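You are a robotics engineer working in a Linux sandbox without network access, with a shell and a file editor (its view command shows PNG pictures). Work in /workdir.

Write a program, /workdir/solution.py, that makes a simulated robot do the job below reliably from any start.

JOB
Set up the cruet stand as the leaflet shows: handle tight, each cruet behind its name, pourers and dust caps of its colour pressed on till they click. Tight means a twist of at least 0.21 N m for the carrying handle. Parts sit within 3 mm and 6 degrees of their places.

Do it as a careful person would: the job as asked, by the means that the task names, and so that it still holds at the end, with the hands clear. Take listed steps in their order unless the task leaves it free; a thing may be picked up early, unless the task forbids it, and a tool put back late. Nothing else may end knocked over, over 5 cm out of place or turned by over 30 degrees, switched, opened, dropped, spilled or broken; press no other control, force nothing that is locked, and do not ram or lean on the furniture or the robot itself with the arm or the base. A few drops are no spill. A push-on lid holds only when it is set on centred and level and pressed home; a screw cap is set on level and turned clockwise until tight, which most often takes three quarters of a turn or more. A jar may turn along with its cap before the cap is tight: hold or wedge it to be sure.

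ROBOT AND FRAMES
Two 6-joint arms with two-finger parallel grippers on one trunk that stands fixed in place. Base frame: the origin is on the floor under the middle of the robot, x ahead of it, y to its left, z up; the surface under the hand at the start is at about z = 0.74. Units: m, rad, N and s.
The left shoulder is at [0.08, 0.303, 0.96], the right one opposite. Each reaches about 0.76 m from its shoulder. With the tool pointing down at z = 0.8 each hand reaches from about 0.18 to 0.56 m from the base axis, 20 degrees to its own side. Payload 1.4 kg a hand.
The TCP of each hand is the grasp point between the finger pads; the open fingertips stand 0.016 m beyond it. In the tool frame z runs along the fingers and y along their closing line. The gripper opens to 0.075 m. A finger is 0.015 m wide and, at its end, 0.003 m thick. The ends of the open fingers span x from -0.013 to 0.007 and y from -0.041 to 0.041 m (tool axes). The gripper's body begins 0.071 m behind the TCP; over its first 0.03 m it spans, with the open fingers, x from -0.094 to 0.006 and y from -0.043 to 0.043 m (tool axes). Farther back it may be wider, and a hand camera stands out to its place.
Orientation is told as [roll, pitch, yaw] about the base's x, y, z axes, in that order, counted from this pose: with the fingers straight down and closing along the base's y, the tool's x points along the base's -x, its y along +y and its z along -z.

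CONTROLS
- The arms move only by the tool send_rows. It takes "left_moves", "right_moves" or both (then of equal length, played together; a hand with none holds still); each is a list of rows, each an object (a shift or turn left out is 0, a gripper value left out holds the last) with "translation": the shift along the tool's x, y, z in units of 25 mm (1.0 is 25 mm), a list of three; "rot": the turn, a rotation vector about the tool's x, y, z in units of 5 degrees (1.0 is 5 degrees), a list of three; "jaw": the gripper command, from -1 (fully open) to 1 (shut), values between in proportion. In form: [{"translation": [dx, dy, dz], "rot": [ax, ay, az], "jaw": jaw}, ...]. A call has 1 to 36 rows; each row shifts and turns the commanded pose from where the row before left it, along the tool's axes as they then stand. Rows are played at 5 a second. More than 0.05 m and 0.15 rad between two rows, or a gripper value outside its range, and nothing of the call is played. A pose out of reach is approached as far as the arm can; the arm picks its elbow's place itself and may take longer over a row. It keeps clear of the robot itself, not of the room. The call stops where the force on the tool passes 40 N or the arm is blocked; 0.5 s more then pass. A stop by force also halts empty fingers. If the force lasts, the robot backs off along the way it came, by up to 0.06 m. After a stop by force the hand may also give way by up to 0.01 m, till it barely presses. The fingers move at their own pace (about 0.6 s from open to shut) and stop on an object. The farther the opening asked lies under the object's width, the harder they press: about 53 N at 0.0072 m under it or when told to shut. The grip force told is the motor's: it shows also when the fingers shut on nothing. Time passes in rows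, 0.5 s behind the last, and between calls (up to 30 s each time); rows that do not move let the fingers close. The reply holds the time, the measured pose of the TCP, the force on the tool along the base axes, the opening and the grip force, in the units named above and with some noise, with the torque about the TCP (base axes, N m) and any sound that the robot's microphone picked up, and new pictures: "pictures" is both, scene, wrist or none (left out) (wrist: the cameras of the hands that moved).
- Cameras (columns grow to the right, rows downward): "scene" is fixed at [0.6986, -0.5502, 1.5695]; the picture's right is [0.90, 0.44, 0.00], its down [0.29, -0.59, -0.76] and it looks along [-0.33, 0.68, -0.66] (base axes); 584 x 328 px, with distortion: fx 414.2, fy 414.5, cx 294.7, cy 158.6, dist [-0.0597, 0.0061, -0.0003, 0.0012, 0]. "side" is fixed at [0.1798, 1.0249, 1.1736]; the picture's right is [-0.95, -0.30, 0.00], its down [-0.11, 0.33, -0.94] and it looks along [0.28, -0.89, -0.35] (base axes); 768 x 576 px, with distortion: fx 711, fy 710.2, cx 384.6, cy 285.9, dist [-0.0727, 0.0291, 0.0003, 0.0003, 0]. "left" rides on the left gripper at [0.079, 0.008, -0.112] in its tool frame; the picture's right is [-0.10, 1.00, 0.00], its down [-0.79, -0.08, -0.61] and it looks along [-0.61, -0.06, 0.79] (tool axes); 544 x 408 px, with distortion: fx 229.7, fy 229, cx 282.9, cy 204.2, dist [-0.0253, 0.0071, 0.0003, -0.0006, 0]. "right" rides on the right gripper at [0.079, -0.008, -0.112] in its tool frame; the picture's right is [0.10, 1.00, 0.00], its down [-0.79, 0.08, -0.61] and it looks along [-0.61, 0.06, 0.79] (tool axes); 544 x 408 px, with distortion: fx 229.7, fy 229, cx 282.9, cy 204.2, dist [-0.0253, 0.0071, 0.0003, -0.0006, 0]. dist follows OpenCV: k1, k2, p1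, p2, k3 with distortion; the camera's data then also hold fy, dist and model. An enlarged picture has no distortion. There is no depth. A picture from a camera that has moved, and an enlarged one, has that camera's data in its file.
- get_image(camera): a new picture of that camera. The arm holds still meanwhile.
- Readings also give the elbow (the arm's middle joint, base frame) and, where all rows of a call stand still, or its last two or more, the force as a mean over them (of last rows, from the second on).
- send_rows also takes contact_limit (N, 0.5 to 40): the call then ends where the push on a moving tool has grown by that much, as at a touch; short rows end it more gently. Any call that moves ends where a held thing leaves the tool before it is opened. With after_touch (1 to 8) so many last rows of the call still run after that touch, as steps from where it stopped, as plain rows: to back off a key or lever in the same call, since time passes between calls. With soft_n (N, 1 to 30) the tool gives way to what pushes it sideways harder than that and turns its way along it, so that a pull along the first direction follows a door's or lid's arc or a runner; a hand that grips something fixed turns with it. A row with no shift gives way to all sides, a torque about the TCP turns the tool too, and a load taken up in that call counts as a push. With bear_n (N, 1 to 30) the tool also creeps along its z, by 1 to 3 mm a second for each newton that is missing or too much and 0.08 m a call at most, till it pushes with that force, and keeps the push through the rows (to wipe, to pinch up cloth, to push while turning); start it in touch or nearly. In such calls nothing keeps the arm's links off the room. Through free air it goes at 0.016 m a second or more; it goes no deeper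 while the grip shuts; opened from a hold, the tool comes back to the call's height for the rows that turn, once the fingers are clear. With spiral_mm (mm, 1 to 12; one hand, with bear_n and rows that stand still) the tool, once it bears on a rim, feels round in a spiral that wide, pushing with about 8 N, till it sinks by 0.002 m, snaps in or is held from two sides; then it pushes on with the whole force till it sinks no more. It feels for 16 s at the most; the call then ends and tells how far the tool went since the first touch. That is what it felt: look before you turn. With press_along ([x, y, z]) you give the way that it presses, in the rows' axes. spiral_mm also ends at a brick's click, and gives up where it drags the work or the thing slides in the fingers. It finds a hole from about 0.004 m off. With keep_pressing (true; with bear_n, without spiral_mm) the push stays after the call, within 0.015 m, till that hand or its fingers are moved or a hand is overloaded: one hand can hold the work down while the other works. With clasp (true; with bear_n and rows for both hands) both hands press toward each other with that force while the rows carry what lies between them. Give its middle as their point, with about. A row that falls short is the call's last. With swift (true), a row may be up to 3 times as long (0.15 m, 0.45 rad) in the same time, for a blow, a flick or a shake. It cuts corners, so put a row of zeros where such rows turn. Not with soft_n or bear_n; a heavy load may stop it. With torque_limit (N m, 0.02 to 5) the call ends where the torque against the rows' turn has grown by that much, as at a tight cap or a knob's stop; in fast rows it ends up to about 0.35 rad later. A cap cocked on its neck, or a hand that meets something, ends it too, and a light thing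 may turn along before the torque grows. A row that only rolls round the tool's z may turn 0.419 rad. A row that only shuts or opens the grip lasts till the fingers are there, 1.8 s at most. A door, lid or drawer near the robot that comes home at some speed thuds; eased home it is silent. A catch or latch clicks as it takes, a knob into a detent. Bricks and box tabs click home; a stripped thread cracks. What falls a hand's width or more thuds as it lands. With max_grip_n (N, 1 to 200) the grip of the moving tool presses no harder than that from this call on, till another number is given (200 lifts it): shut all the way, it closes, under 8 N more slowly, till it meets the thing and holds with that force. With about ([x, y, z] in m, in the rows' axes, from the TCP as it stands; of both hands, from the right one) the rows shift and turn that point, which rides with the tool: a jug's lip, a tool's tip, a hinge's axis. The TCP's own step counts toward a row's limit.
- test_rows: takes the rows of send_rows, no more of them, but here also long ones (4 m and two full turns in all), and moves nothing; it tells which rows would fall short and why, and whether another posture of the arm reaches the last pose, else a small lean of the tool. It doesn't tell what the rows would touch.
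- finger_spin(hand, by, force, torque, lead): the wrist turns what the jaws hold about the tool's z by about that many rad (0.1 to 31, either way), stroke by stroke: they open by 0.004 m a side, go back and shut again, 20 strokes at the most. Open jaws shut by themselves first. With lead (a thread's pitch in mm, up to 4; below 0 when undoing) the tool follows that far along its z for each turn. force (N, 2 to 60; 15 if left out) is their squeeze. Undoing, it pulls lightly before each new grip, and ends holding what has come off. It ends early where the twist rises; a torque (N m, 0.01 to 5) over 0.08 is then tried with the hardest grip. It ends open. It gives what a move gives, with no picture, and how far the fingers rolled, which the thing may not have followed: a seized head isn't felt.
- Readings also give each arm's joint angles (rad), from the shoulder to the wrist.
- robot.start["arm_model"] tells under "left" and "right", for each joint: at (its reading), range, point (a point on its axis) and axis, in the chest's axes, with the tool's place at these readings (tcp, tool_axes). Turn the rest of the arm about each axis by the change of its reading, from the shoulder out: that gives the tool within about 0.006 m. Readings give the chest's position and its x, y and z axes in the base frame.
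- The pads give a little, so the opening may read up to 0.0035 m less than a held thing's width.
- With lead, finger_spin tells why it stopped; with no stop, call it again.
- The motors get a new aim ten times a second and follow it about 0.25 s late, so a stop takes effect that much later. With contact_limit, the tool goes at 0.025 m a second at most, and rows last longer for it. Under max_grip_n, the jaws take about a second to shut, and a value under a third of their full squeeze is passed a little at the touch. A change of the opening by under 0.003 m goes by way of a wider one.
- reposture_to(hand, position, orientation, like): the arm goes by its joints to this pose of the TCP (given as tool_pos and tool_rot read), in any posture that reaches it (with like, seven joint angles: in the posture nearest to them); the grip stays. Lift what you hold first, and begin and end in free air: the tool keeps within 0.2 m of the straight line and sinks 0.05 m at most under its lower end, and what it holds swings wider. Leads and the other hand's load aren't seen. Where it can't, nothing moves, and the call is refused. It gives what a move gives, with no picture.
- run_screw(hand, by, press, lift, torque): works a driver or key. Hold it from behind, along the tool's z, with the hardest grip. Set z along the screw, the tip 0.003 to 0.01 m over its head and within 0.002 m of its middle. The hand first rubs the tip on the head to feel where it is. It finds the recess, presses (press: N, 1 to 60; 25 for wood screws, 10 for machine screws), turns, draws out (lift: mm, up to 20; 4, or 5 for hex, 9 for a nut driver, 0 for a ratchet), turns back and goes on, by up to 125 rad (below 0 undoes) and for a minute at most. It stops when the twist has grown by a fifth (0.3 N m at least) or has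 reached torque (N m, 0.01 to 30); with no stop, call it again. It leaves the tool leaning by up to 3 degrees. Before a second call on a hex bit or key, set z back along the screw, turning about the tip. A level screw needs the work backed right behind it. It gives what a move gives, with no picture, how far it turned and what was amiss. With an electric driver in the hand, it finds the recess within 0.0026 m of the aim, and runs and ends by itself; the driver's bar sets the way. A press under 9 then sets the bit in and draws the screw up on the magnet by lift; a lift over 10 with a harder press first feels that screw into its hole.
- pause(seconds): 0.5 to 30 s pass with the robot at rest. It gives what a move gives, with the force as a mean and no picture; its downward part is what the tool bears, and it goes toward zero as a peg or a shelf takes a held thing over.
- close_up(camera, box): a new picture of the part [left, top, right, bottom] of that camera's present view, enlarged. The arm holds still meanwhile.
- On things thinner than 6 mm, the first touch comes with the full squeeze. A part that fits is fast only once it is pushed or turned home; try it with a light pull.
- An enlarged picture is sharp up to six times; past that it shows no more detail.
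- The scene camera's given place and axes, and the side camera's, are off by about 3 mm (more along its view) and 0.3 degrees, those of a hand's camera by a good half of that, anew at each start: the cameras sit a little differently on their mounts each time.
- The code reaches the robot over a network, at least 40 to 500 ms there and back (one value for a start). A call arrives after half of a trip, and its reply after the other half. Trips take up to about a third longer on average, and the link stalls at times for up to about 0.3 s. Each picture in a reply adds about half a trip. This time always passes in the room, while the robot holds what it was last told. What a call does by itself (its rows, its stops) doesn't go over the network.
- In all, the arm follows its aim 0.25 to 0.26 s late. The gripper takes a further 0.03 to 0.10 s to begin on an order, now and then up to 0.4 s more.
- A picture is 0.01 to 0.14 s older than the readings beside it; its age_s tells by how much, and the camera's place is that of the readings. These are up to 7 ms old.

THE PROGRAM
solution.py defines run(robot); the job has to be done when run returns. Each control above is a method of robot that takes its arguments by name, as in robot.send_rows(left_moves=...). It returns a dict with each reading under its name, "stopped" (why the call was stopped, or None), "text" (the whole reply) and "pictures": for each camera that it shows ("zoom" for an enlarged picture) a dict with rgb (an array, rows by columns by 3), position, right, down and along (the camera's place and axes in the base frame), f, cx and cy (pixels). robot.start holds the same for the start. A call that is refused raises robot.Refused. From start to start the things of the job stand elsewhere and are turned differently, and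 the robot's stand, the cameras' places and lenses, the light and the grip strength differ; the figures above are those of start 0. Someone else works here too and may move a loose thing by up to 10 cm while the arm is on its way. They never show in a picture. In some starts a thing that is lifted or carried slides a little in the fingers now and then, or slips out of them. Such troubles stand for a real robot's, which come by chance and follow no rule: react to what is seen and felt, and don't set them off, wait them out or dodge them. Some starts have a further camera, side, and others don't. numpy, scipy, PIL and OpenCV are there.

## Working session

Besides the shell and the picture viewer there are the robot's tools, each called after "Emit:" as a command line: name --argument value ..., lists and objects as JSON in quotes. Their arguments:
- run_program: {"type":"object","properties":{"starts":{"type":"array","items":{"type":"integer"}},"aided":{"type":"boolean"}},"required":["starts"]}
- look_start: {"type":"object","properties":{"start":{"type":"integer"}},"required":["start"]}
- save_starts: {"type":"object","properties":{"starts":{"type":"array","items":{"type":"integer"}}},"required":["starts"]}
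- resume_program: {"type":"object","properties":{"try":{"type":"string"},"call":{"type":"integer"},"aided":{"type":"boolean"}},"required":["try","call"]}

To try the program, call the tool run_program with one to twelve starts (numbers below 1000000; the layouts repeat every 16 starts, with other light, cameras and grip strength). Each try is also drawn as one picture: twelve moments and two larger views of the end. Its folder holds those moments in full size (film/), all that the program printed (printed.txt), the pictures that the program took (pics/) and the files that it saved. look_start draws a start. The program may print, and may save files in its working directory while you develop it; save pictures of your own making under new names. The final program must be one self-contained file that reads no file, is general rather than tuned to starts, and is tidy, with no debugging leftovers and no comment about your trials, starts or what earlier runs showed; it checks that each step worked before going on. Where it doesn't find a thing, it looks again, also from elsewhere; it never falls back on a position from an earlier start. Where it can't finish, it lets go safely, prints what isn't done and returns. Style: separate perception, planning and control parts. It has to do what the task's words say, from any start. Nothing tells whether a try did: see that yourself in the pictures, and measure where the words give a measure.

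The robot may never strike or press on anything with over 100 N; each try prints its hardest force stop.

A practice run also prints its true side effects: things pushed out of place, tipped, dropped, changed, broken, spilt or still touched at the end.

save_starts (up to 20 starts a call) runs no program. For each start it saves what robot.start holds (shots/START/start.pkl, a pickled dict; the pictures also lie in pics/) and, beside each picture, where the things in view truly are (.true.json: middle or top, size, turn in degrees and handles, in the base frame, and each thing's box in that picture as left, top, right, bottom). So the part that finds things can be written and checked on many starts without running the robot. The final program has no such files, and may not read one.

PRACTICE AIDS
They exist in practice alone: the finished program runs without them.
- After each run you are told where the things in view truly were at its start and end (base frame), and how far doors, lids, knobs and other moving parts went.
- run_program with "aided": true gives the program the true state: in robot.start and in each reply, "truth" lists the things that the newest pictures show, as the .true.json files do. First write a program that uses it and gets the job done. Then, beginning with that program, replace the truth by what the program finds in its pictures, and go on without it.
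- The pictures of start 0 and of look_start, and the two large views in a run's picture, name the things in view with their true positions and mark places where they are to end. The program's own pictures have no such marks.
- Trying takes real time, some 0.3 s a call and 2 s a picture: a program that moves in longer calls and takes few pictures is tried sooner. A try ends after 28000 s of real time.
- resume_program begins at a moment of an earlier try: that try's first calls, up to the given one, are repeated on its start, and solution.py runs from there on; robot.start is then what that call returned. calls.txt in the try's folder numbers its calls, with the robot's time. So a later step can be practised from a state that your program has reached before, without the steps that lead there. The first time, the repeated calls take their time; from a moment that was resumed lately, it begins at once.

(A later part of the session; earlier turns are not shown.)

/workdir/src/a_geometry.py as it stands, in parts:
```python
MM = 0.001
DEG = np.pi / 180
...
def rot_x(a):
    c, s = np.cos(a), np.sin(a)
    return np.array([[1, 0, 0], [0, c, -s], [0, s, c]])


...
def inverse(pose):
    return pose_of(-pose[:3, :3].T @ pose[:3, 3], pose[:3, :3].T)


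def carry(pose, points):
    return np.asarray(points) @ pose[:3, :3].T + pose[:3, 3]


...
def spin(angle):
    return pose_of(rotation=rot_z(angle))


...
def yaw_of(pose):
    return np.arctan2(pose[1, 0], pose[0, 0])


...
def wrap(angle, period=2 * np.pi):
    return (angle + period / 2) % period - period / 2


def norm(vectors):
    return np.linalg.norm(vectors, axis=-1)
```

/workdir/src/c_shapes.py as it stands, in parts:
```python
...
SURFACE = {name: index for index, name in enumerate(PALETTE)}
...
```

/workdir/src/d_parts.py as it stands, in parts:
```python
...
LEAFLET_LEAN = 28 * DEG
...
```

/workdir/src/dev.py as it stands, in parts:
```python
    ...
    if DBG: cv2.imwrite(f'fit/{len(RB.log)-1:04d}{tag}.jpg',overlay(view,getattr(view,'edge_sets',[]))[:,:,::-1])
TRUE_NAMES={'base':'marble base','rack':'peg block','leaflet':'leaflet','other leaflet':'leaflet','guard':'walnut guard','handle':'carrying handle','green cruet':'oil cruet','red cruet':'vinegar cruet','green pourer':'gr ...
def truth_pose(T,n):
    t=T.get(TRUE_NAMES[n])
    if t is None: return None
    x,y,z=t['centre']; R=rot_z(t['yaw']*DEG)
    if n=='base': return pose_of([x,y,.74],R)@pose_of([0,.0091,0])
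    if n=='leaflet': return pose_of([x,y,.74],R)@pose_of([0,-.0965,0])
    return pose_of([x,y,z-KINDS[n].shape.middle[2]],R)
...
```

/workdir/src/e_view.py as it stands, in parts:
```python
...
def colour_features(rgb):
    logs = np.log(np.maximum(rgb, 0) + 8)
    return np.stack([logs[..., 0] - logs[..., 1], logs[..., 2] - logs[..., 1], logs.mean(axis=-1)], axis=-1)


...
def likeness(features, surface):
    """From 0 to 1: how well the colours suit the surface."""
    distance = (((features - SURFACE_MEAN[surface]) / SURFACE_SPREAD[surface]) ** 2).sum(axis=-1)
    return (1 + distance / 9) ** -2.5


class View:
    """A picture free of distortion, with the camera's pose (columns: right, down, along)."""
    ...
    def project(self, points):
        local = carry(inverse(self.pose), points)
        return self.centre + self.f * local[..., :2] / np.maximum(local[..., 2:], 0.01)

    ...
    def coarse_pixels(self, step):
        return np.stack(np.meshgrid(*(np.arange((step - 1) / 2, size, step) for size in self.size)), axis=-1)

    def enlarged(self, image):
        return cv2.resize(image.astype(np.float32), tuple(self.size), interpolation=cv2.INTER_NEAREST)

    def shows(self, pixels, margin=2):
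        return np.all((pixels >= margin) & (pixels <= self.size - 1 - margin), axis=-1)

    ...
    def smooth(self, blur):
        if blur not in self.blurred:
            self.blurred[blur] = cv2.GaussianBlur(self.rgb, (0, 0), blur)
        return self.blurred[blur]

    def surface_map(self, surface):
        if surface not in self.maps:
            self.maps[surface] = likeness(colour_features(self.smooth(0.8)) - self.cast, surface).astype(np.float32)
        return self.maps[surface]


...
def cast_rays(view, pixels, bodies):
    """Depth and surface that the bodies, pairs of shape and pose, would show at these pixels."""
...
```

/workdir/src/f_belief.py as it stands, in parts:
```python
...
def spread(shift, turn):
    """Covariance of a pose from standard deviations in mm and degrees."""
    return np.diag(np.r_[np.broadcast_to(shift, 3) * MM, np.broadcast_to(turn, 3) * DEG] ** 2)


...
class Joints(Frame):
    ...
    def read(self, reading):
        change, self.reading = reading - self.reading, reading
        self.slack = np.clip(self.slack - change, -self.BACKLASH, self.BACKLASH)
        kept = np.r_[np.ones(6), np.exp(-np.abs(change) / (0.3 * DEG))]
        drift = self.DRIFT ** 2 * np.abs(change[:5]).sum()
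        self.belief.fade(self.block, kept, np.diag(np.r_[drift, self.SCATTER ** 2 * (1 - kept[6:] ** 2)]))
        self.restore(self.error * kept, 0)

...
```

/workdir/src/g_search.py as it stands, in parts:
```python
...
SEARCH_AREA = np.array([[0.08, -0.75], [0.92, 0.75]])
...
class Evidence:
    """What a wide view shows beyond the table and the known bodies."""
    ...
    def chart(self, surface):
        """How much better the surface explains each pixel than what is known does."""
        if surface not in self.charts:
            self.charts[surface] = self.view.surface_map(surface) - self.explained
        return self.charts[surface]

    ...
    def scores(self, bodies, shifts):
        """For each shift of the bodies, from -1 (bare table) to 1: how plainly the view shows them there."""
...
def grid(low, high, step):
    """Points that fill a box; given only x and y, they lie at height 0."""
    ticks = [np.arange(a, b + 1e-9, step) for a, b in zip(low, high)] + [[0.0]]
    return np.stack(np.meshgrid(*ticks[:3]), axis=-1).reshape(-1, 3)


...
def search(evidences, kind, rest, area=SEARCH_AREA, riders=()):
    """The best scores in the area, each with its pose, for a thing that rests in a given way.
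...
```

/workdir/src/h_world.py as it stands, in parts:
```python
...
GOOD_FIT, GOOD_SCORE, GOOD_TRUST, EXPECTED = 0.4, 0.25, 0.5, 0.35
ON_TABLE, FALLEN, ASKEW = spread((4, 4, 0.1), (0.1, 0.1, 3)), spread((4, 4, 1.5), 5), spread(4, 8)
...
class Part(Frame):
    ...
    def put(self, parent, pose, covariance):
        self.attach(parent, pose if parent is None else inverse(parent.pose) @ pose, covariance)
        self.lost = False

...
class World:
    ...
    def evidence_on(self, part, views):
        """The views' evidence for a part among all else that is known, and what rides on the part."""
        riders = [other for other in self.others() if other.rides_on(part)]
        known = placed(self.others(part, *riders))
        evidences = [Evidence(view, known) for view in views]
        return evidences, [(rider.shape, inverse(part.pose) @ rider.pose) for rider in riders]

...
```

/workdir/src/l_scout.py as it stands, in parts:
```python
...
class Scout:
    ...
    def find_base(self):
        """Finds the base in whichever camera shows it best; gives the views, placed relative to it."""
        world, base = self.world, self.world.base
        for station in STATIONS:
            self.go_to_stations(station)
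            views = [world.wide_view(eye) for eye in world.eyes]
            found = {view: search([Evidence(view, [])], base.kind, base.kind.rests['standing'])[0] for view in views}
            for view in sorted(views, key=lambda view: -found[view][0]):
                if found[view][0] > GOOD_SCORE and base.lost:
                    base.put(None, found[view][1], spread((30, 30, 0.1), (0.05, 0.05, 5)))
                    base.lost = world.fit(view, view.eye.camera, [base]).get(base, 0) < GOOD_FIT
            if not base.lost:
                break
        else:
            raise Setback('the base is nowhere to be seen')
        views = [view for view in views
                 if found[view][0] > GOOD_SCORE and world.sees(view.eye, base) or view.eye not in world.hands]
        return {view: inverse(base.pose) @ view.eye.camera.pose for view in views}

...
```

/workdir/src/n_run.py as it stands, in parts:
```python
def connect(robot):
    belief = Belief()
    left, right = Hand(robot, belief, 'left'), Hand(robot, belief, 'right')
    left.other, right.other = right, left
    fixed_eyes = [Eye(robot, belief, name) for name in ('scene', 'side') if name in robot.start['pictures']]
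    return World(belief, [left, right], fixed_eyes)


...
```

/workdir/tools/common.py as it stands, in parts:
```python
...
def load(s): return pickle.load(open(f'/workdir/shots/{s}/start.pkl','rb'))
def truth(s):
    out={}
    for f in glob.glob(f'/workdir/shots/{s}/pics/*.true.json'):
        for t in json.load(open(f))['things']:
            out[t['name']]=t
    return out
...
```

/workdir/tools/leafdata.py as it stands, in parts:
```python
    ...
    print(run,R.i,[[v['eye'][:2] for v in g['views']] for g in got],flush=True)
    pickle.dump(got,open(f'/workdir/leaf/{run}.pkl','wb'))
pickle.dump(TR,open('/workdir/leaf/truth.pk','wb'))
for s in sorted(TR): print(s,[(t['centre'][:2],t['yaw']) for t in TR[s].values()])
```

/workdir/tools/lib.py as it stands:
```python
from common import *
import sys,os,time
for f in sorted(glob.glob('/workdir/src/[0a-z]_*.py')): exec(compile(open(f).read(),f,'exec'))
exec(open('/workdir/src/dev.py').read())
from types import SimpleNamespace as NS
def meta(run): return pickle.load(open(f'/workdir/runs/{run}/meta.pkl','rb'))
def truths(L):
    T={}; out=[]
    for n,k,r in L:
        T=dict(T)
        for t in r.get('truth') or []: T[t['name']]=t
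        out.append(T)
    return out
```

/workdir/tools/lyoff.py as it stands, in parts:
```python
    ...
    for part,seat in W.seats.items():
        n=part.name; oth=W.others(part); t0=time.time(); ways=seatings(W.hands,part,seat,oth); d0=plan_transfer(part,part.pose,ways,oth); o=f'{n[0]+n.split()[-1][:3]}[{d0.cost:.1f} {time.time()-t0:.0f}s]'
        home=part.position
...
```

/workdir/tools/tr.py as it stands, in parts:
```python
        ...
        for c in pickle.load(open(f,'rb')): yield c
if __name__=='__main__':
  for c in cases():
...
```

```bash
cd /workdir; for d in runs/*_start*; do [ -f $d/pics/000_scene.json -o -f $d/pics/000_scene.png ] && { ls $d/pics | grep -q side || echo no side $d; }; done | head; ls shots/*/pics | grep -c 000_side.png; grep -h -o "long dark slat[^}]*" shots/2/pics/*scene.true.json | head -0; python - <<'EOF'
import json,glob
for f in glob.glob('/workdir/shots/2/pics/*.true.json'):
    j=json.load(open(f)); j=j if isinstance(j,list) else j.get('things',j.get('truth'))
    print([t['centre'] for t in j if 'slat' in t['name']][:3])
EOF
cd tools; cat > leaflib.py <<'EOF'
from lib import *
TR=pickle.load(open('/workdir/leaf/truth.pk','rb'))
EXTRA={0:(.738,-.47),7:(.688,-.52),12:(.738,-.47),13:(.688,-.47),15:(.788,-.52),2:(.688,-.47)}
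def truths_of(run):
    lay=int(run.split('start')[1])%16; ts=sorted(TR[lay].values(),key=lambda t:-t['centre'][1])
    if len(ts)<2: ts.append(dict(centre=[*EXTRA[lay],0],yaw=-90))
    return [truth_pose({'leaflet':t},'leaflet') for t in ts]
def views_of(run,k):
    g=pickle.load(open(f'/workdir/leaf/{run}.pkl','rb'))[k]; out=[]
    for d in g['views']:
        v=View.__new__(View); v.rgb=d['rgb'].astype(np.float32); v.f,v.centre,v.cast,v.pose=d['f'],d['centre'],d['cast'],d['pose']
        v.size=np.array(v.rgb.shape[1::-1]); v.blurred,v.maps={},{}; v.blind=v.enlarged(d['blind']); v.name=d['eye']; out.append(v)
    return out,g['base']
RUNS=sorted((os.path.basename(f)[:-4] for f in glob.glob('/workdir/leaf/*.pkl')),key=lambda r:int(r.split('start')[1])%16)
def draw(run,k,poses,chart=None):
    ims=[]; lean=rot_x(-LEAFLET_LEAN)
    for v in views_of(run,k)[0]:
        im=np.ascontiguousarray(v.rgb.astype(np.uint8)[:,:,::-1])
        if chart is not None: im=cv2.cvtColor(np.uint8(np.clip(128+127*chart(v),0,255)),cv2.COLOR_GRAY2BGR)
        for ps,col in ((truths_of(run),(0,255,0)),(poses,(0,0,255))):
            for p in ps:
                c=np.array([lean@(x,0,z) for x,z in ((-210,0),(210,0),(210,299),(-210,299),(-210,0))])*MM
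                pts=carry(p,np.vstack([np.linspace(a,b,40) for a,b in zip(c,c[1:])])); pts=pts[carry(inverse(v.pose),pts)[:,2]>.03]
                for q in v.project(pts): 
                    if v.shows(q): cv2.circle(im,(int(q[0]),int(q[1])),2,col,-1)
        im=cv2.resize(im,(440,int(im.shape[0]*440/im.shape[1]))); im=np.pad(im,((0,330-im.shape[0]),(0,0),(0,0))); cv2.putText(im,v.name,(5,20),0,.7,(0,255,255),2); ims.append(im)
    while len(ims)%4: ims.append(ims[0]*0)
    return np.vstack([np.hstack(ims[i:i+4]) for i in range(0,len(ims),4)])
EOF
cat > /tmp/b.py <<'EOF'
from leaflib import *
ims=[]
for run in ('019_start67','020_start86'):
    M=meta(run); P=M[max(M)]['poses']; ims.append(draw(run,1,[P[n] for n in P if 'leaf' in n]))
cv2.imwrite('/workdir/v/a.jpg',np.vstack(ims))
EOF
PYTHONPATH=.:$PYTHONPATH python /tmp/b.py
```

```text
16
[]
[]
[]
[]
```

View /workdir/v/a.jpg

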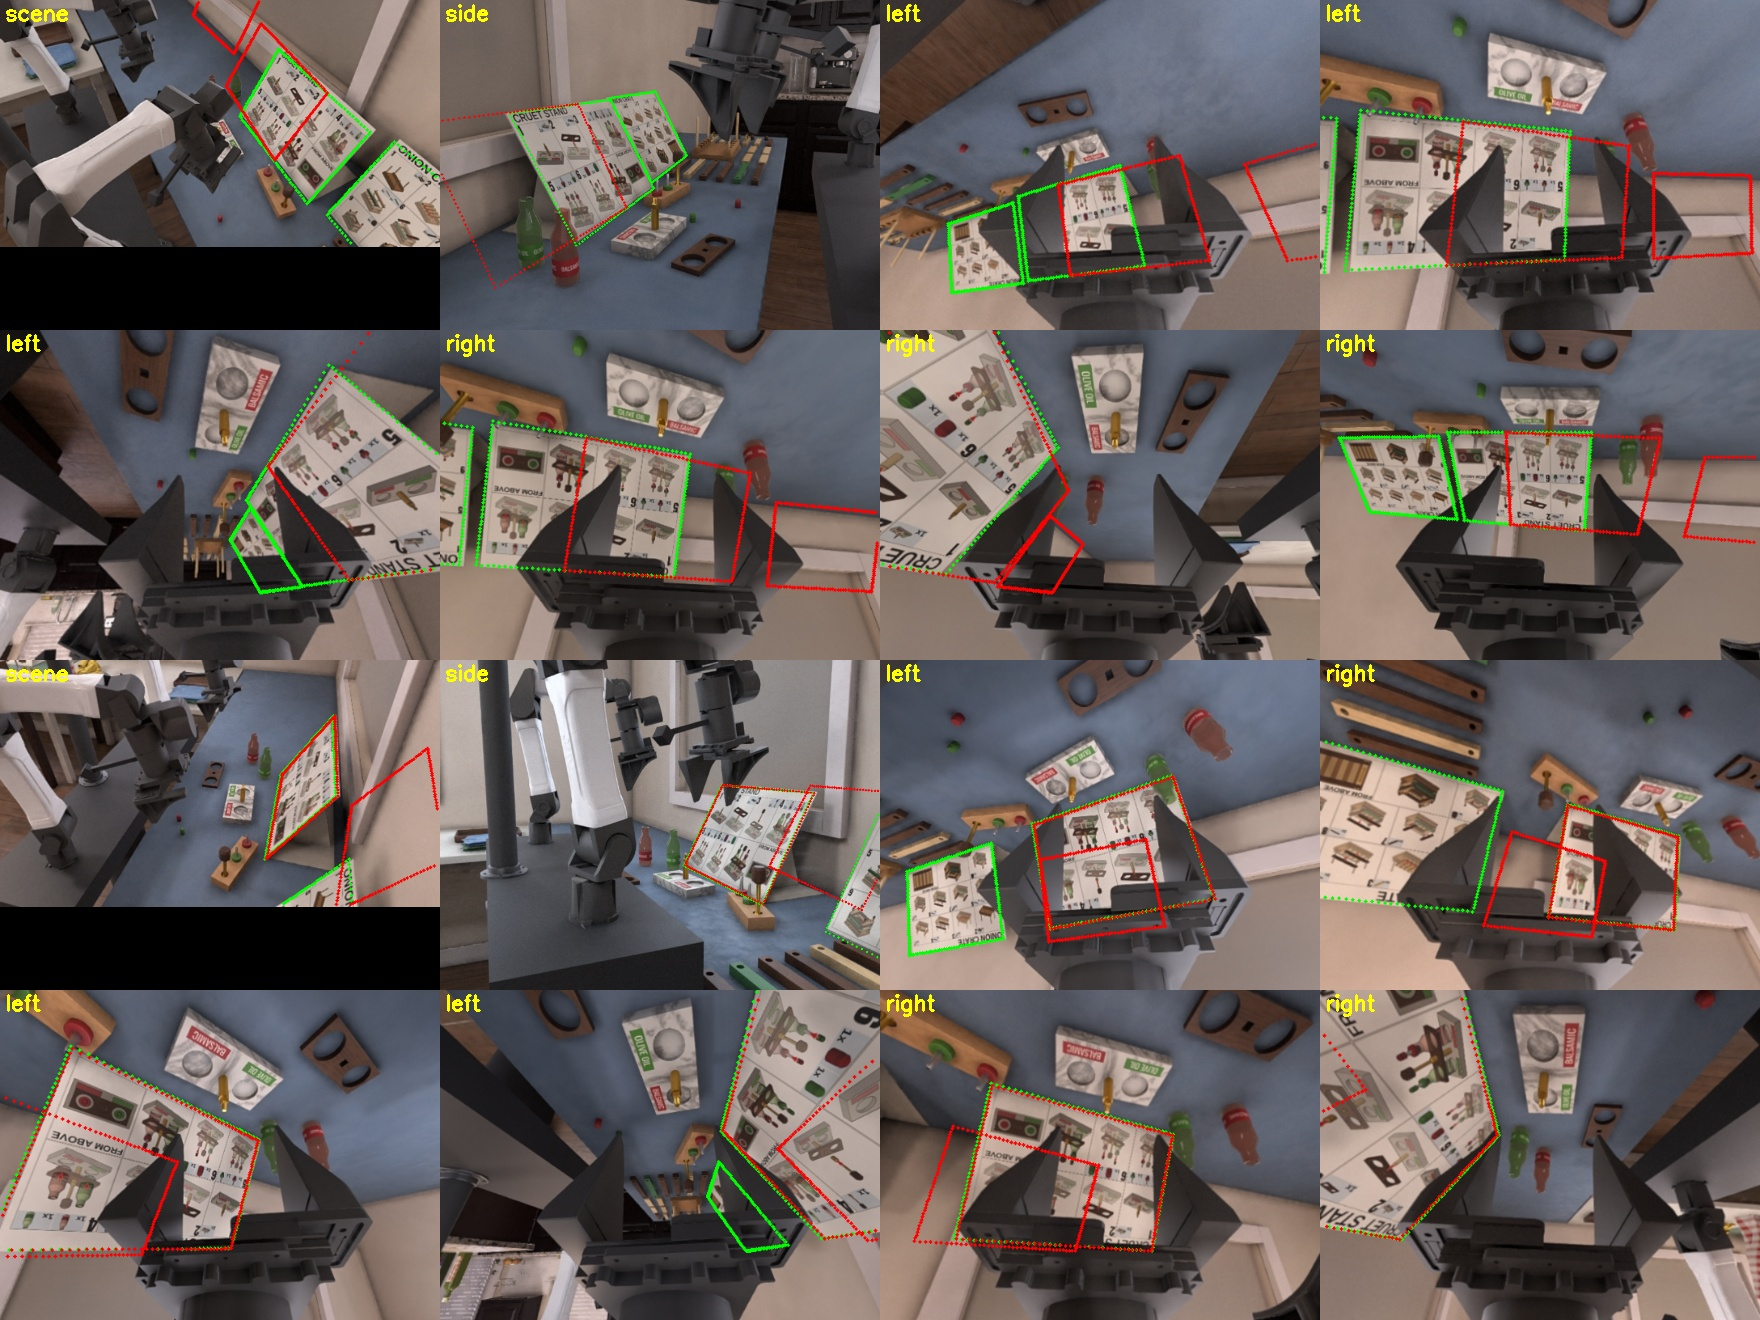

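```bash
cd /workdir/tools; cat > leafeval.py <<'EOF'
from leaflib import *
import lib
def evaluate(runs,drop_side=False,verbose=True):
    bad=0; rows=[]
    for run in runs:
        st=load(0); W=connect(NS(start=st)); s=''; t0=time.time()
        for k in (0,1):
            views,base=views_of(run,k); W.base.put(None,base,spread(1,1))
            if drop_side: views=[v for v in views if v.name!='side']
            sc=[]
            for n in ('leaflet','other leaflet'):
                p=W.parts[n]
                if k and RESET and n=='leaflet': W.parts['other leaflet'].lost=True
                ev,_=W.evidence_on(p,views); f=search(ev,p.kind,p.kind.rests['standing'],AREA)[0]; sc.append(f[0])
                if f[0]>GOOD_SCORE: p.put(None,f[1],ON_TABLE)
            P=[W.parts[n].pose for n in ('leaflet','other leaflet') if not W.parts[n].lost]
            E=[min([(norm(p[:2,3]-t[:2,3])*1000,abs(wrap(yaw_of(p)-yaw_of(t)))/DEG) for p in P],default=(999,99)) for t in truths_of(run)]
            s+=' | '+' '.join(f'{a:4.0f} {b:2.0f}' for a,b in E)+f'  n{len(P)} s {sc[0]:.2f} {sc[1]:.2f}'
            rows.append([e[0] for e in E])
        if verbose and (verbose>1 or max(rows[-1]+rows[-2])>30): print(int(run.split('start')[1])%16,run,s,f'{time.time()-t0:.0f}s',flush=True)
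    r=np.array(rows).reshape(-1,4); print('over 30 mm:',(r>30).sum(0),'of',len(r),'median',np.median(r,0))
RESET=False; AREA=SEARCH_AREA
if __name__=='__main__': evaluate(RUNS[::int(sys.argv[1])],len(sys.argv)>2)
EOF
cat > /tmp/b.py <<'EOF'
from leaflib import *
def print_map(v):
    ground=cv2.morphologyEx(v.smooth(0.8),cv2.MORPH_CLOSE,np.ones((15,15)))
    marks=v.smooth(0.8).sum(axis=2)<0.85*ground.sum(axis=2)
    paper=likeness(colour_features(ground)-v.cast,SURFACE['paper'])
    dens=cv2.GaussianBlur((marks*paper).astype(np.float32),(0,0),10)
    return paper*np.minimum(dens/0.08,1)
ims=[]
for run in ('019_start67','020_start86'):
    ims.append(draw(run,1,[],lambda v:2*print_map(v)-1))
cv2.imwrite('/workdir/v/a.jpg',np.vstack(ims))
EOF
PYTHONPATH=.:$PYTHONPATH python /tmp/b.py; timeout 500 python leafeval.py 2
```

```text
0 014_start32  |   14  3   47  0  n2 s 0.95 0.57 |   14  3   12  0  n2 s 0.87 0.55 5s
1 016_start49  |   17  1  188 53  n2 s 0.91 0.33 |   16  4  169 42  n2 s 1.29 0.34 4s
3 019_start83  |  999 99  999 99  n0 s 0.12 0.12 |   14  5  464  3  n2 s 1.10 0.50 4s
3 019_start67  |    9  4  477  2  n2 s 0.47 0.38 |  183  5  658  7  n2 s 0.90 0.72 4s
5 019_start85  |    8  3  665  7  n1 s 0.58 0.06 |    4  1  664  3  n1 s 0.91 0.24 5s
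6 016_start54  |    7  2   60 27  n2 s 0.86 0.54 |    6  2   79 35  n2 s 1.62 0.47 5s
8 020_start88  |    7  1   56 12  n2 s 1.37 0.44 |    4  0    6  2  n2 s 1.67 0.74 5s
9 020_start89  |   13  2  674  7  n2 s 1.17 0.42 |    8  0  682  5  n2 s 2.07 0.53 4s
12 019_start76  |   10  3   88 42  n2 s 1.21 0.40 |    2  1  616  2  n2 s 1.84 0.50 5s
13 014_start45  |    5  5    9  2  n2 s 0.94 0.53 |   11  1  608  3  n2 s 1.76 0.82 5s
14 014_start46  |   16  1   98  3  n2 s 0.39 0.42 |   13  1  129  5  n2 s 1.14 0.29 4s
15 014_start47  |    5  0  541  2  n2 s 0.75 0.49 |    7  4  542  2  n2 s 1.97 0.52 4s
15 016_start63  |    3  2   94 40  n2 s 1.07 0.41 |   11  0   77  5  n2 s 1.96 0.68 4s
over 30 mm: [ 1 12  1 11] of 19 median [ 7.4  59.65  6.56 78.84]
```

View /workdir/v/a.jpg

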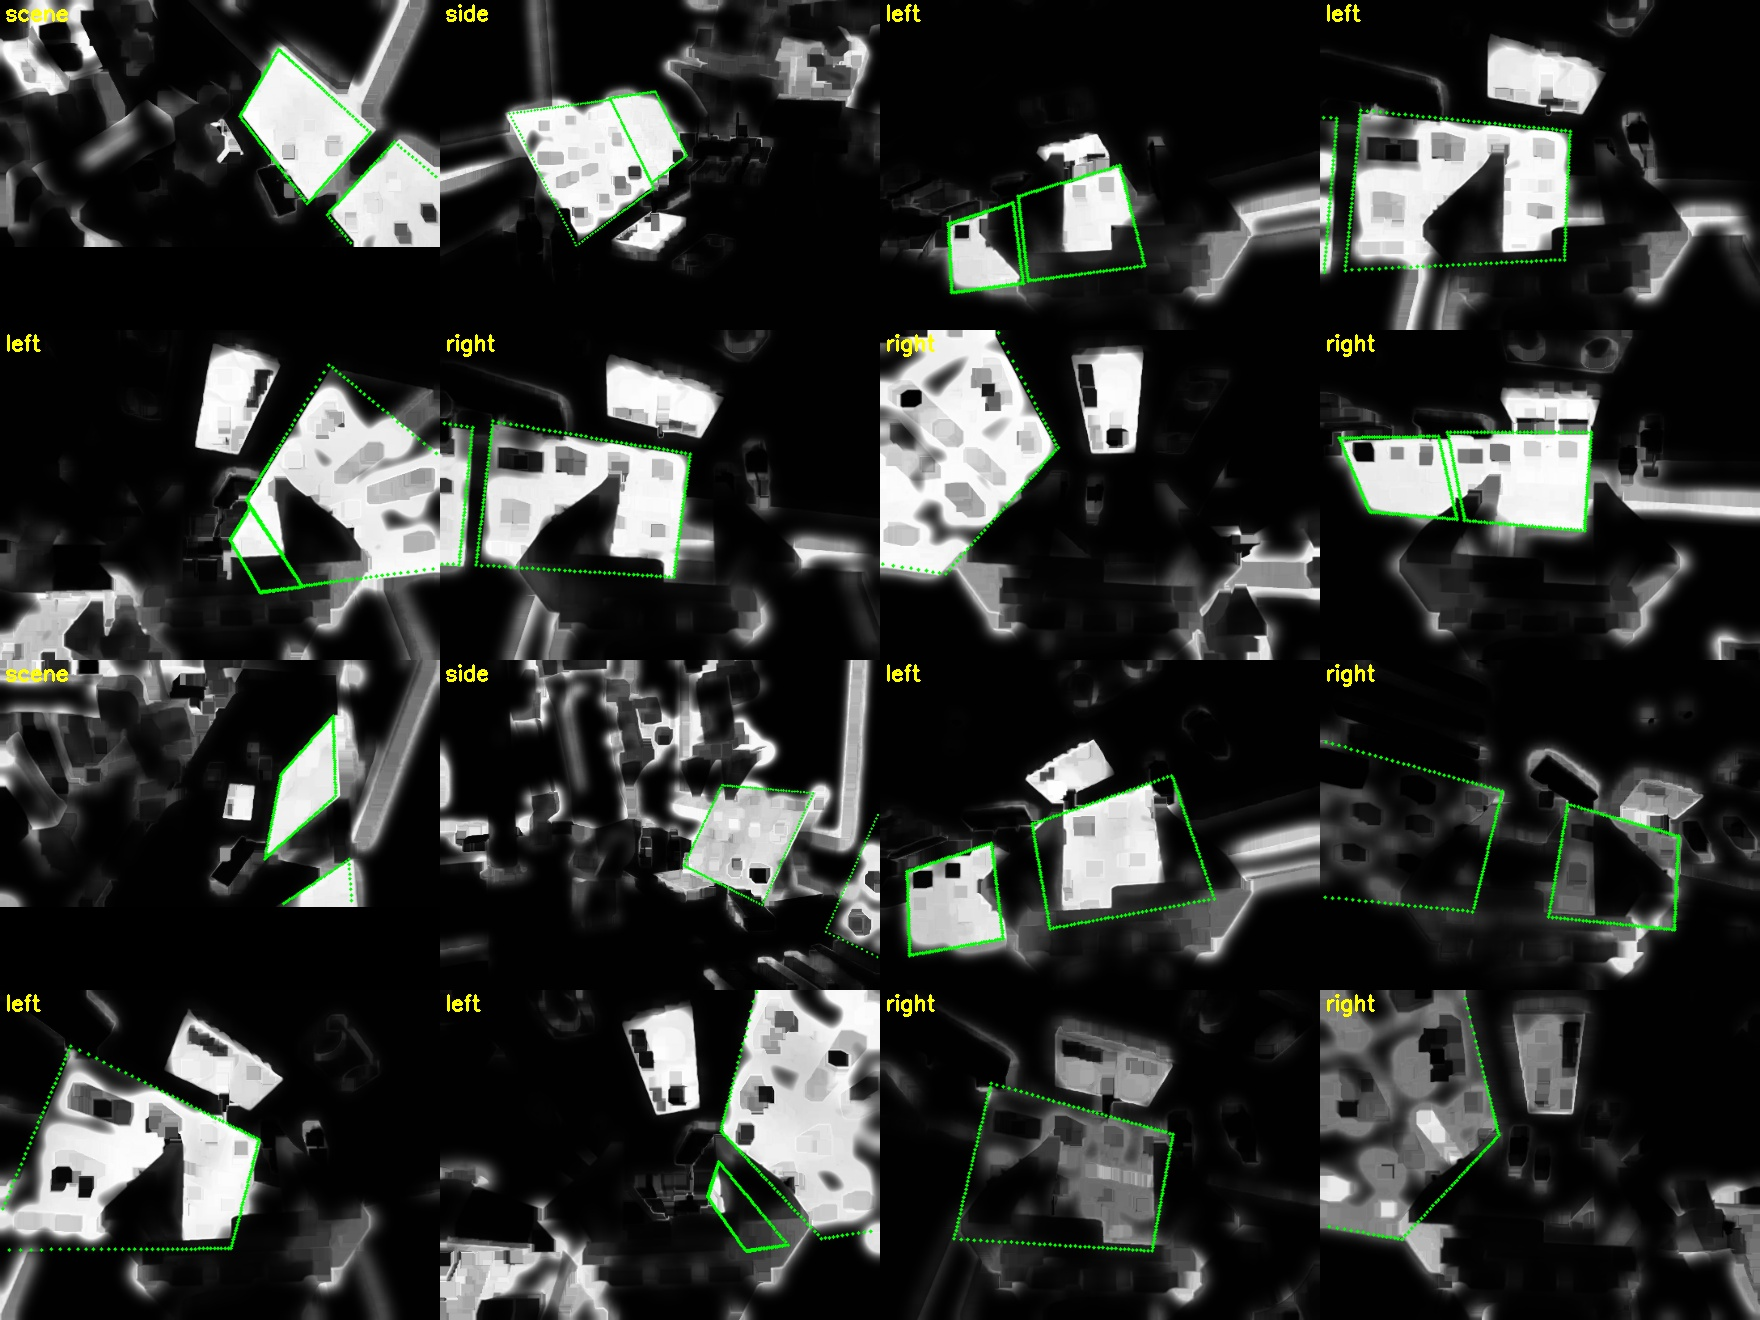

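```bash
cd /workdir/tools; cat > /tmp/b.py <<'EOF'
import leafeval,lib
from leaflib import *
V=sys.argv[1]
def print_map(v):
    ground=cv2.morphologyEx(v.smooth(0.8),cv2.MORPH_CLOSE,np.ones((15,15)))
    marks=v.smooth(0.8).sum(axis=2)<0.85*ground.sum(axis=2)
    f=colour_features(ground)-v.cast
    paper=(1+(((f-(0.04,-0.01,5.2))/(0.07,0.06,0.5))**2).sum(-1)/9)**-2.5
    dens=cv2.GaussianBlur((marks*paper).astype(np.float32),(0,0),10)
    return (paper*np.minimum(dens/0.1,1)).astype(np.float32)
i0=Evidence.__init__
def init(s,view,known):
    i0(s,view,known)
    if not hasattr(view,'pm'): view.pm=print_map(view)
    if 'k' in V:
        free=view.enlarged(np.isinf(cast_rays(view,view.coarse_pixels(2),known)[0]))
        s.charts[SURFACE['paper']]=view.pm*free-view.surface_map(SURFACE['table'])
    else: s.charts[SURFACE['paper']]=view.pm-s.explained
    if 'm' in V: s.charts[SURFACE['marble side']]=-view.surface_map(SURFACE['table'])
Evidence.__init__=init
leafeval.RESET='r' in V
leafeval.evaluate(RUNS[::2],'s' in V)
EOF
(for v in a kr; do echo == $v; PYTHONPATH=.:$PYTHONPATH python /tmp/b.py $v; done > /tmp/o1 &  for v in r kmr; do echo == $v; PYTHONPATH=.:$PYTHONPATH python /tmp/b.py $v; done > /tmp/o2; wait); cat /tmp/o1 /tmp/o2
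```

```text
== a
1 016_start49  |   17  1  216 43  n2 s 1.47 0.63 |    6  2  216 43  n2 s 2.13 0.64 5s
3 019_start83  |  289 83  287  0  n2 s 0.57 0.42 |   22  5  110 28  n2 s 1.60 1.14 5s
3 019_start67  |   17 10  205 62  n2 s 0.75 0.70 |   21  5   23  5  n2 s 2.45 1.49 5s
5 019_start85  |   11  2  155 37  n2 s 1.22 0.53 |   11  2  148 42  n2 s 1.74 1.07 5s
5 014_start37  |   14  6   39  8  n2 s 1.67 0.76 |    4  4    7  3  n2 s 2.18 1.45 4s
6 016_start54  |    2  0   32  3  n2 s 1.35 0.99 |    2  0   35  5  n2 s 2.31 0.95 5s
7 020_start87  |    6  0  228 45  n2 s 1.36 0.58 |    8  0  209 40  n2 s 2.24 0.62 5s
8 020_start88  |   11  3   61 13  n2 s 1.69 0.69 |    6  1   10  2  n2 s 2.04 1.09 5s
9 016_start57  |    4  0    0  2  n2 s 1.32 0.75 |    7  2  193 62  n2 s 2.19 0.87 5s
9 020_start89  |   13  2   91 35  n2 s 1.77 0.61 |    8  2  104 28  n2 s 2.67 0.63 5s
12 019_start76  |    2  1  123 25  n2 s 1.58 0.60 |    2  1   12  2  n2 s 2.84 0.82 5s
13 014_start45  |    5  3   21  2  n2 s 1.30 0.88 |   11  3  185 55  n2 s 2.65 1.11 5s
14 014_start46  |   23  4   81  2  n2 s 0.96 0.80 |   28  7   61 15  n2 s 2.39 0.71 5s
15 014_start47  |    5  0  541  2  n1 s 1.32 0.19 |   12  0  236 53  n2 s 2.94 0.62 5s
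15 016_start63  |    6  0  184 48  n2 s 1.64 0.72 |   11  0   69  2  n2 s 2.64 1.15 5s
over 30 mm: [ 1 13  0 11] of 19 median [ 8.84 80.75  8.32 60.9 ]
== kr
1 016_start49  |   17  1  218 45  n2 s 1.47 0.70 |    6  2  209 48  n2 s 2.07 0.62 5s
3 019_start83  |  289 83  279 18  n2 s 0.57 0.51 |   24  5  125 28  n2 s 1.98 1.09 5s
3 019_start67  |   30 14  173 50  n2 s 0.75 0.72 |    7  4   33 10  n2 s 2.30 1.46 5s
5 019_start85  |   11  2  155 37  n2 s 1.22 0.52 |   11  2  149 42  n2 s 1.72 1.05 5s
5 014_start37  |   14  6   39  8  n2 s 1.67 0.76 |    4  4    7  3  n2 s 2.15 1.45 5s
6 016_start54  |    2  0   32  3  n2 s 1.33 0.99 |    2  0   35  5  n2 s 2.25 0.95 5s
7 020_start87  |    6  0  197 38  n2 s 1.36 0.54 |    8  0  217 42  n2 s 2.21 0.62 5s
8 020_start88  |   11  3   61 13  n2 s 1.69 0.69 |    6  1   10  2  n2 s 1.99 1.09 5s
9 016_start57  |    4  0  176 78  n2 s 1.32 0.77 |    7  2  202 63  n2 s 2.16 0.89 5s
9 020_start89  |   13  2   91 35  n2 s 1.77 0.61 |    8  2  104 28  n2 s 2.66 0.63 5s
12 019_start76  |    2  1  123 25  n2 s 1.59 0.60 |    2  1   12  2  n2 s 2.85 0.82 5s
13 014_start45  |    5  3   21  2  n2 s 1.30 0.88 |    6  0  198 53  n2 s 2.57 1.08 5s
14 014_start46  |   23  4   78  2  n2 s 0.96 0.78 |   23  2  209 28  n2 s 2.19 0.61 5s
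15 014_start47  |    5  0  541  2  n1 s 1.32 0.19 |   12  0  236 53  n2 s 2.93 0.62 5s
15 016_start63  |    6  0  184 48  n2 s 1.63 0.72 |   11  0   58  7  n2 s 2.78 1.20 5s
over 30 mm: [ 1 14  0 12] of 19 median [ 8.84 90.91  6.92 57.51]
== r
1 016_start49  |   17  1  216 43  n2 s 1.47 0.63 |    6  2  216 43  n2 s 2.07 0.64 5s
3 019_start83  |  289 83  287  0  n2 s 0.57 0.42 |   24  5  101 33  n2 s 2.00 1.02 5s
3 019_start67  |   17 10  205 62  n2 s 0.75 0.70 |   10  5   23  8  n2 s 2.21 1.53 4s
5 019_start85  |   11  2  155 37  n2 s 1.22 0.53 |   11  2  148 42  n2 s 1.72 1.07 5s
5 014_start37  |   14  6   39  8  n2 s 1.67 0.76 |    4  4    7  3  n2 s 2.15 1.45 5s
6 016_start54  |    2  0   32  3  n2 s 1.35 0.99 |    2  0   35  5  n2 s 2.26 0.95 5s
7 020_start87  |    6  0  228 45  n2 s 1.36 0.58 |    8  0  209 40  n2 s 2.22 0.62 5s
8 020_start88  |   11  3   61 13  n2 s 1.69 0.69 |    6  1   10  2  n2 s 1.99 1.09 5s
9 016_start57  |    4  0    0  2  n2 s 1.32 0.75 |    7  2  193 62  n2 s 2.15 0.87 5s
9 020_start89  |   13  2   91 35  n2 s 1.77 0.61 |    8  2  104 28  n2 s 2.66 0.63 5s
12 019_start76  |    2  1  123 25  n2 s 1.58 0.60 |    2  1   12  2  n2 s 2.83 0.82 5s
13 014_start45  |    5  3   21  2  n2 s 1.30 0.88 |    6  0  198 53  n2 s 2.57 1.10 5s
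14 014_start46  |   23  4   81  2  n2 s 0.96 0.80 |   23  2   96  5  n2 s 2.19 0.76 5s
15 014_start47  |    5  0  541  2  n1 s 1.32 0.19 |   12  0  236 53  n2 s 2.94 0.62 5s
15 016_start63  |    6  0  184 48  n2 s 1.64 0.72 |   11  0   69  2  n2 s 2.78 1.15 5s
over 30 mm: [ 1 13  0 11] of 19 median [ 8.84 80.75  7.26 69.49]
== kmr
0 016_start48  |   13  2   36 12  n2 s 1.17 0.69 |   11  0   18 10  n2 s 1.42 0.74 6s
0 014_start32  |    6  0   16  3  n2 s 1.31 0.74 |    2  0   34  3  n2 s 1.53 0.73 5s
1 016_start49  |    4  1  200 40  n2 s 1.39 0.60 |    8  2  200 40  n2 s 1.97 0.58 5s
3 019_start83  |   59  7  161 85  n2 s 0.85 0.39 |  193 23  111 25  n2 s 1.34 0.87 5s
4 016_start52  |    8  0   22  0  n2 s 1.47 1.28 |    3  0   34  2  n2 s 1.70 1.34 5s
5 019_start85  |   10  1  207 48  n2 s 1.24 0.51 |   11  2  198 73  n2 s 1.73 1.06 5s
5 014_start37  |    4  4  164 73  n2 s 1.35 0.73 |    4  4   20  7  n2 s 1.90 1.27 5s
6 016_start54  |    5  2   91  2  n2 s 1.31 0.81 |    5  2   56  2  n2 s 2.26 0.89 5s
7 020_start87  |    6  0  212 42  n2 s 1.46 0.54 |    8  0  202 38  n2 s 2.29 0.61 5s
9 016_start57  |    7  2  103 35  n2 s 0.87 0.73 |    7  2  219 78  n2 s 1.82 0.88 5s
9 020_start89  |   13  2  206 78  n2 s 1.37 0.40 |   14  2   80 23  n2 s 2.25 0.48 5s
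10 016_start58  |   37  0  148 50  n2 s 1.12 0.91 |   11  0  228 78  n2 s 1.98 1.05 5s
12 019_start76  |    7  2   93 20  n2 s 1.39 0.46 |    2  2   11  3  n2 s 2.57 0.84 5s
13 014_start45  |   11  0  186 63  n2 s 1.35 0.80 |   11  0  208 68  n2 s 2.57 1.05 5s
14 014_start46  |   40 10  233 35  n2 s 0.99 0.71 |   27  4  148 33  n2 s 2.34 0.84 5s
15 014_start47  |   27  0  563  2  n1 s 1.20 0.13 |   14  1  208 48  n2 s 2.75 0.54 5s
15 016_start63  |   17  2  223 65  n2 s 1.42 0.74 |   17  2  158 15  n2 s 2.54 1.20 5s
over 30 mm: [ 3 15  1 14] of 19 median [ 10.02 161.13  10.86 111.1 ]
```

```bash
cd /workdir/tools; python - <<'EOF'
s=open('leafeval.py').read()
s=s.replace("f=search(ev,p.kind,p.kind.rests['standing'],AREA)[0]; sc.append(f[0])","""rest=p.kind.rests['standing']
                if PAR and n!='leaflet': p.kind.facing=PAR; rest=spin(yaw_of(W.parts['leaflet'].pose))@rest
                f=search(ev,p.kind,rest,AREA)[0]; sc.append(f[0])
                sc.append(max(sum(e.scores([(p.shape,truths_of(run)[n!='leaflet'])],grid((-1,-1),(1,1),1)*.006) for e in ev)))""")
s=s.replace("{sc[0]:.2f} {sc[1]:.2f}","{sc[0]:.2f}/{sc[1]:.2f} {sc[2]:.2f}/{sc[3]:.2f}").replace("RESET=False","PAR=None; RESET=False")
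open('leafeval.py','w').write(s)
s=open('/tmp/b.py').read().replace("leafeval.evaluate","leafeval.PAR=(-7.5*DEG,7.5*DEG) if 'p' in V else None\nleafeval.evaluate"); open('/tmp/b.py','w').write(s)
EOF
(for v in r; do echo == $v; PYTHONPATH=.:$PYTHONPATH python /tmp/b.py $v; done > /tmp/o1 &  for v in pr; do echo == $v; PYTHONPATH=.:$PYTHONPATH python /tmp/b.py $v; done > /tmp/o2; wait); cat /tmp/o1 /tmp/o2
```

```text
== r
1 016_start49  |   17  1  216 43  n2 s 1.47/1.29 0.63/0.33 |    6  2  216 43  n2 s 2.07/2.04 0.64/0.32 5s
3 019_start83  |  289 83  287  0  n2 s 0.57/0.27 0.42/0.11 |   24  5  101 33  n2 s 2.00/1.62 1.02/0.98 5s
3 019_start67  |   17 10  205 62  n2 s 0.75/0.71 0.70/0.48 |   10  5   23  8  n2 s 2.21/2.14 1.53/1.30 5s
5 019_start85  |   11  2  155 37  n2 s 1.22/1.20 0.53/0.08 |   11  2  148 42  n2 s 1.72/1.74 1.07/0.46 5s
5 014_start37  |   14  6   39  8  n2 s 1.67/1.63 0.76/0.67 |    4  4    7  3  n2 s 2.15/2.10 1.45/1.40 5s
6 016_start54  |    2  0   32  3  n2 s 1.35/1.31 0.99/0.99 |    2  0   35  5  n2 s 2.26/2.24 0.95/0.88 5s
7 020_start87  |    6  0  228 45  n2 s 1.36/1.32 0.58/0.39 |    8  0  209 40  n2 s 2.22/2.16 0.62/0.46 5s
8 020_start88  |   11  3   61 13  n2 s 1.69/1.61 0.69/0.57 |    6  1   10  2  n2 s 1.99/1.93 1.09/1.05 5s
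9 016_start57  |    4  0    0  2  n2 s 1.32/1.31 0.75/0.67 |    7  2  193 62  n2 s 2.15/2.14 0.87/0.64 5s
9 020_start89  |   13  2   91 35  n2 s 1.77/1.68 0.61/0.29 |    8  2  104 28  n2 s 2.66/2.55 0.63/0.30 5s
12 019_start76  |    2  1  123 25  n2 s 1.58/1.62 0.60/0.36 |    2  1   12  2  n2 s 2.83/2.82 0.82/0.88 5s
13 014_start45  |    5  3   21  2  n2 s 1.30/1.25 0.88/0.83 |    6  0  198 53  n2 s 2.57/2.44 1.10/0.99 5s
14 014_start46  |   23  4   81  2  n2 s 0.96/0.76 0.80/0.45 |   23  2   96  5  n2 s 2.19/1.98 0.76/0.33 5s
15 014_start47  |    5  0  541  2  n1 s 1.32/1.33 0.19/0.01 |   12  0  236 53  n2 s 2.94/2.88 0.62/0.49 4s
15 016_start63  |    6  0  184 48  n2 s 1.64/1.44 0.72/0.40 |   11  0   69  2  n2 s 2.78/2.59 1.15/0.99 4s
over 30 mm: [ 1 13  0 11] of 19 median [ 8.84 80.75  7.26 69.49]
== pr
1 016_start49  |   17  1   30  9  n2 s 1.47/1.29 0.43/0.33 |    6  2   65 14  n2 s 2.07/2.04 0.41/0.32 4s
3 019_start83  |  289 83  717 85  n1 s 0.57/0.27 0.24/0.11 |   24  5   10  6  n2 s 2.00/1.62 1.07/0.98 4s
3 019_start67  |   17 10   62  9  n2 s 0.75/0.71 0.67/0.48 |   10  5   20  6  n2 s 2.21/2.14 1.58/1.30 4s
5 019_start85  |   11  2  134 13  n2 s 1.22/1.20 0.56/0.08 |   11  2   60 14  n2 s 1.72/1.74 0.79/0.46 4s
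5 014_start37  |   14  6   60 11  n2 s 1.67/1.63 0.73/0.67 |    4  4   11  1  n2 s 2.15/2.10 1.46/1.40 4s
6 016_start54  |    2  0   36  3  n2 s 1.35/1.31 0.99/0.99 |    2  0   34  4  n2 s 2.26/2.24 0.91/0.88 4s
7 020_start87  |    6  0  117 17  n2 s 1.36/1.32 0.44/0.39 |    8  0   81 14  n2 s 2.22/2.16 0.58/0.46 4s
8 020_start88  |   11  3   76 14  n2 s 1.69/1.61 0.70/0.57 |    6  1   10  1  n2 s 1.99/1.93 1.12/1.05 4s
9 016_start57  |    4  0   13  1  n2 s 1.32/1.31 0.73/0.67 |    7  2  105 22  n2 s 2.15/2.14 0.79/0.64 4s
9 020_start89  |   13  2   54 19  n2 s 1.77/1.68 0.32/0.29 |    8  2   70 11  n2 s 2.66/2.55 0.39/0.30 4s
12 019_start76  |    2  1  114 19  n2 s 1.58/1.62 0.55/0.36 |    2  1   10  3  n2 s 2.83/2.82 0.90/0.88 4s
13 014_start45  |    5  3   39  1  n2 s 1.30/1.25 0.89/0.83 |    6  0   10  1  n2 s 2.57/2.44 1.15/0.99 4s
14 014_start46  |   23  4   77  1  n2 s 0.96/0.76 0.80/0.45 |   23  2   94  6  n2 s 2.19/1.98 0.77/0.33 4s
15 014_start47  |    5  0  541  2  n1 s 1.32/1.33 0.17/0.01 |   12  0   11  1  n2 s 2.94/2.88 0.53/0.49 4s
15 016_start63  |    6  0   86 23  n2 s 1.64/1.44 0.63/0.40 |   11  0   65 11  n2 s 2.78/2.59 1.21/0.99 4s
over 30 mm: [ 1 14  0  8] of 19 median [ 8.84 59.59  7.26 19.65]
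```

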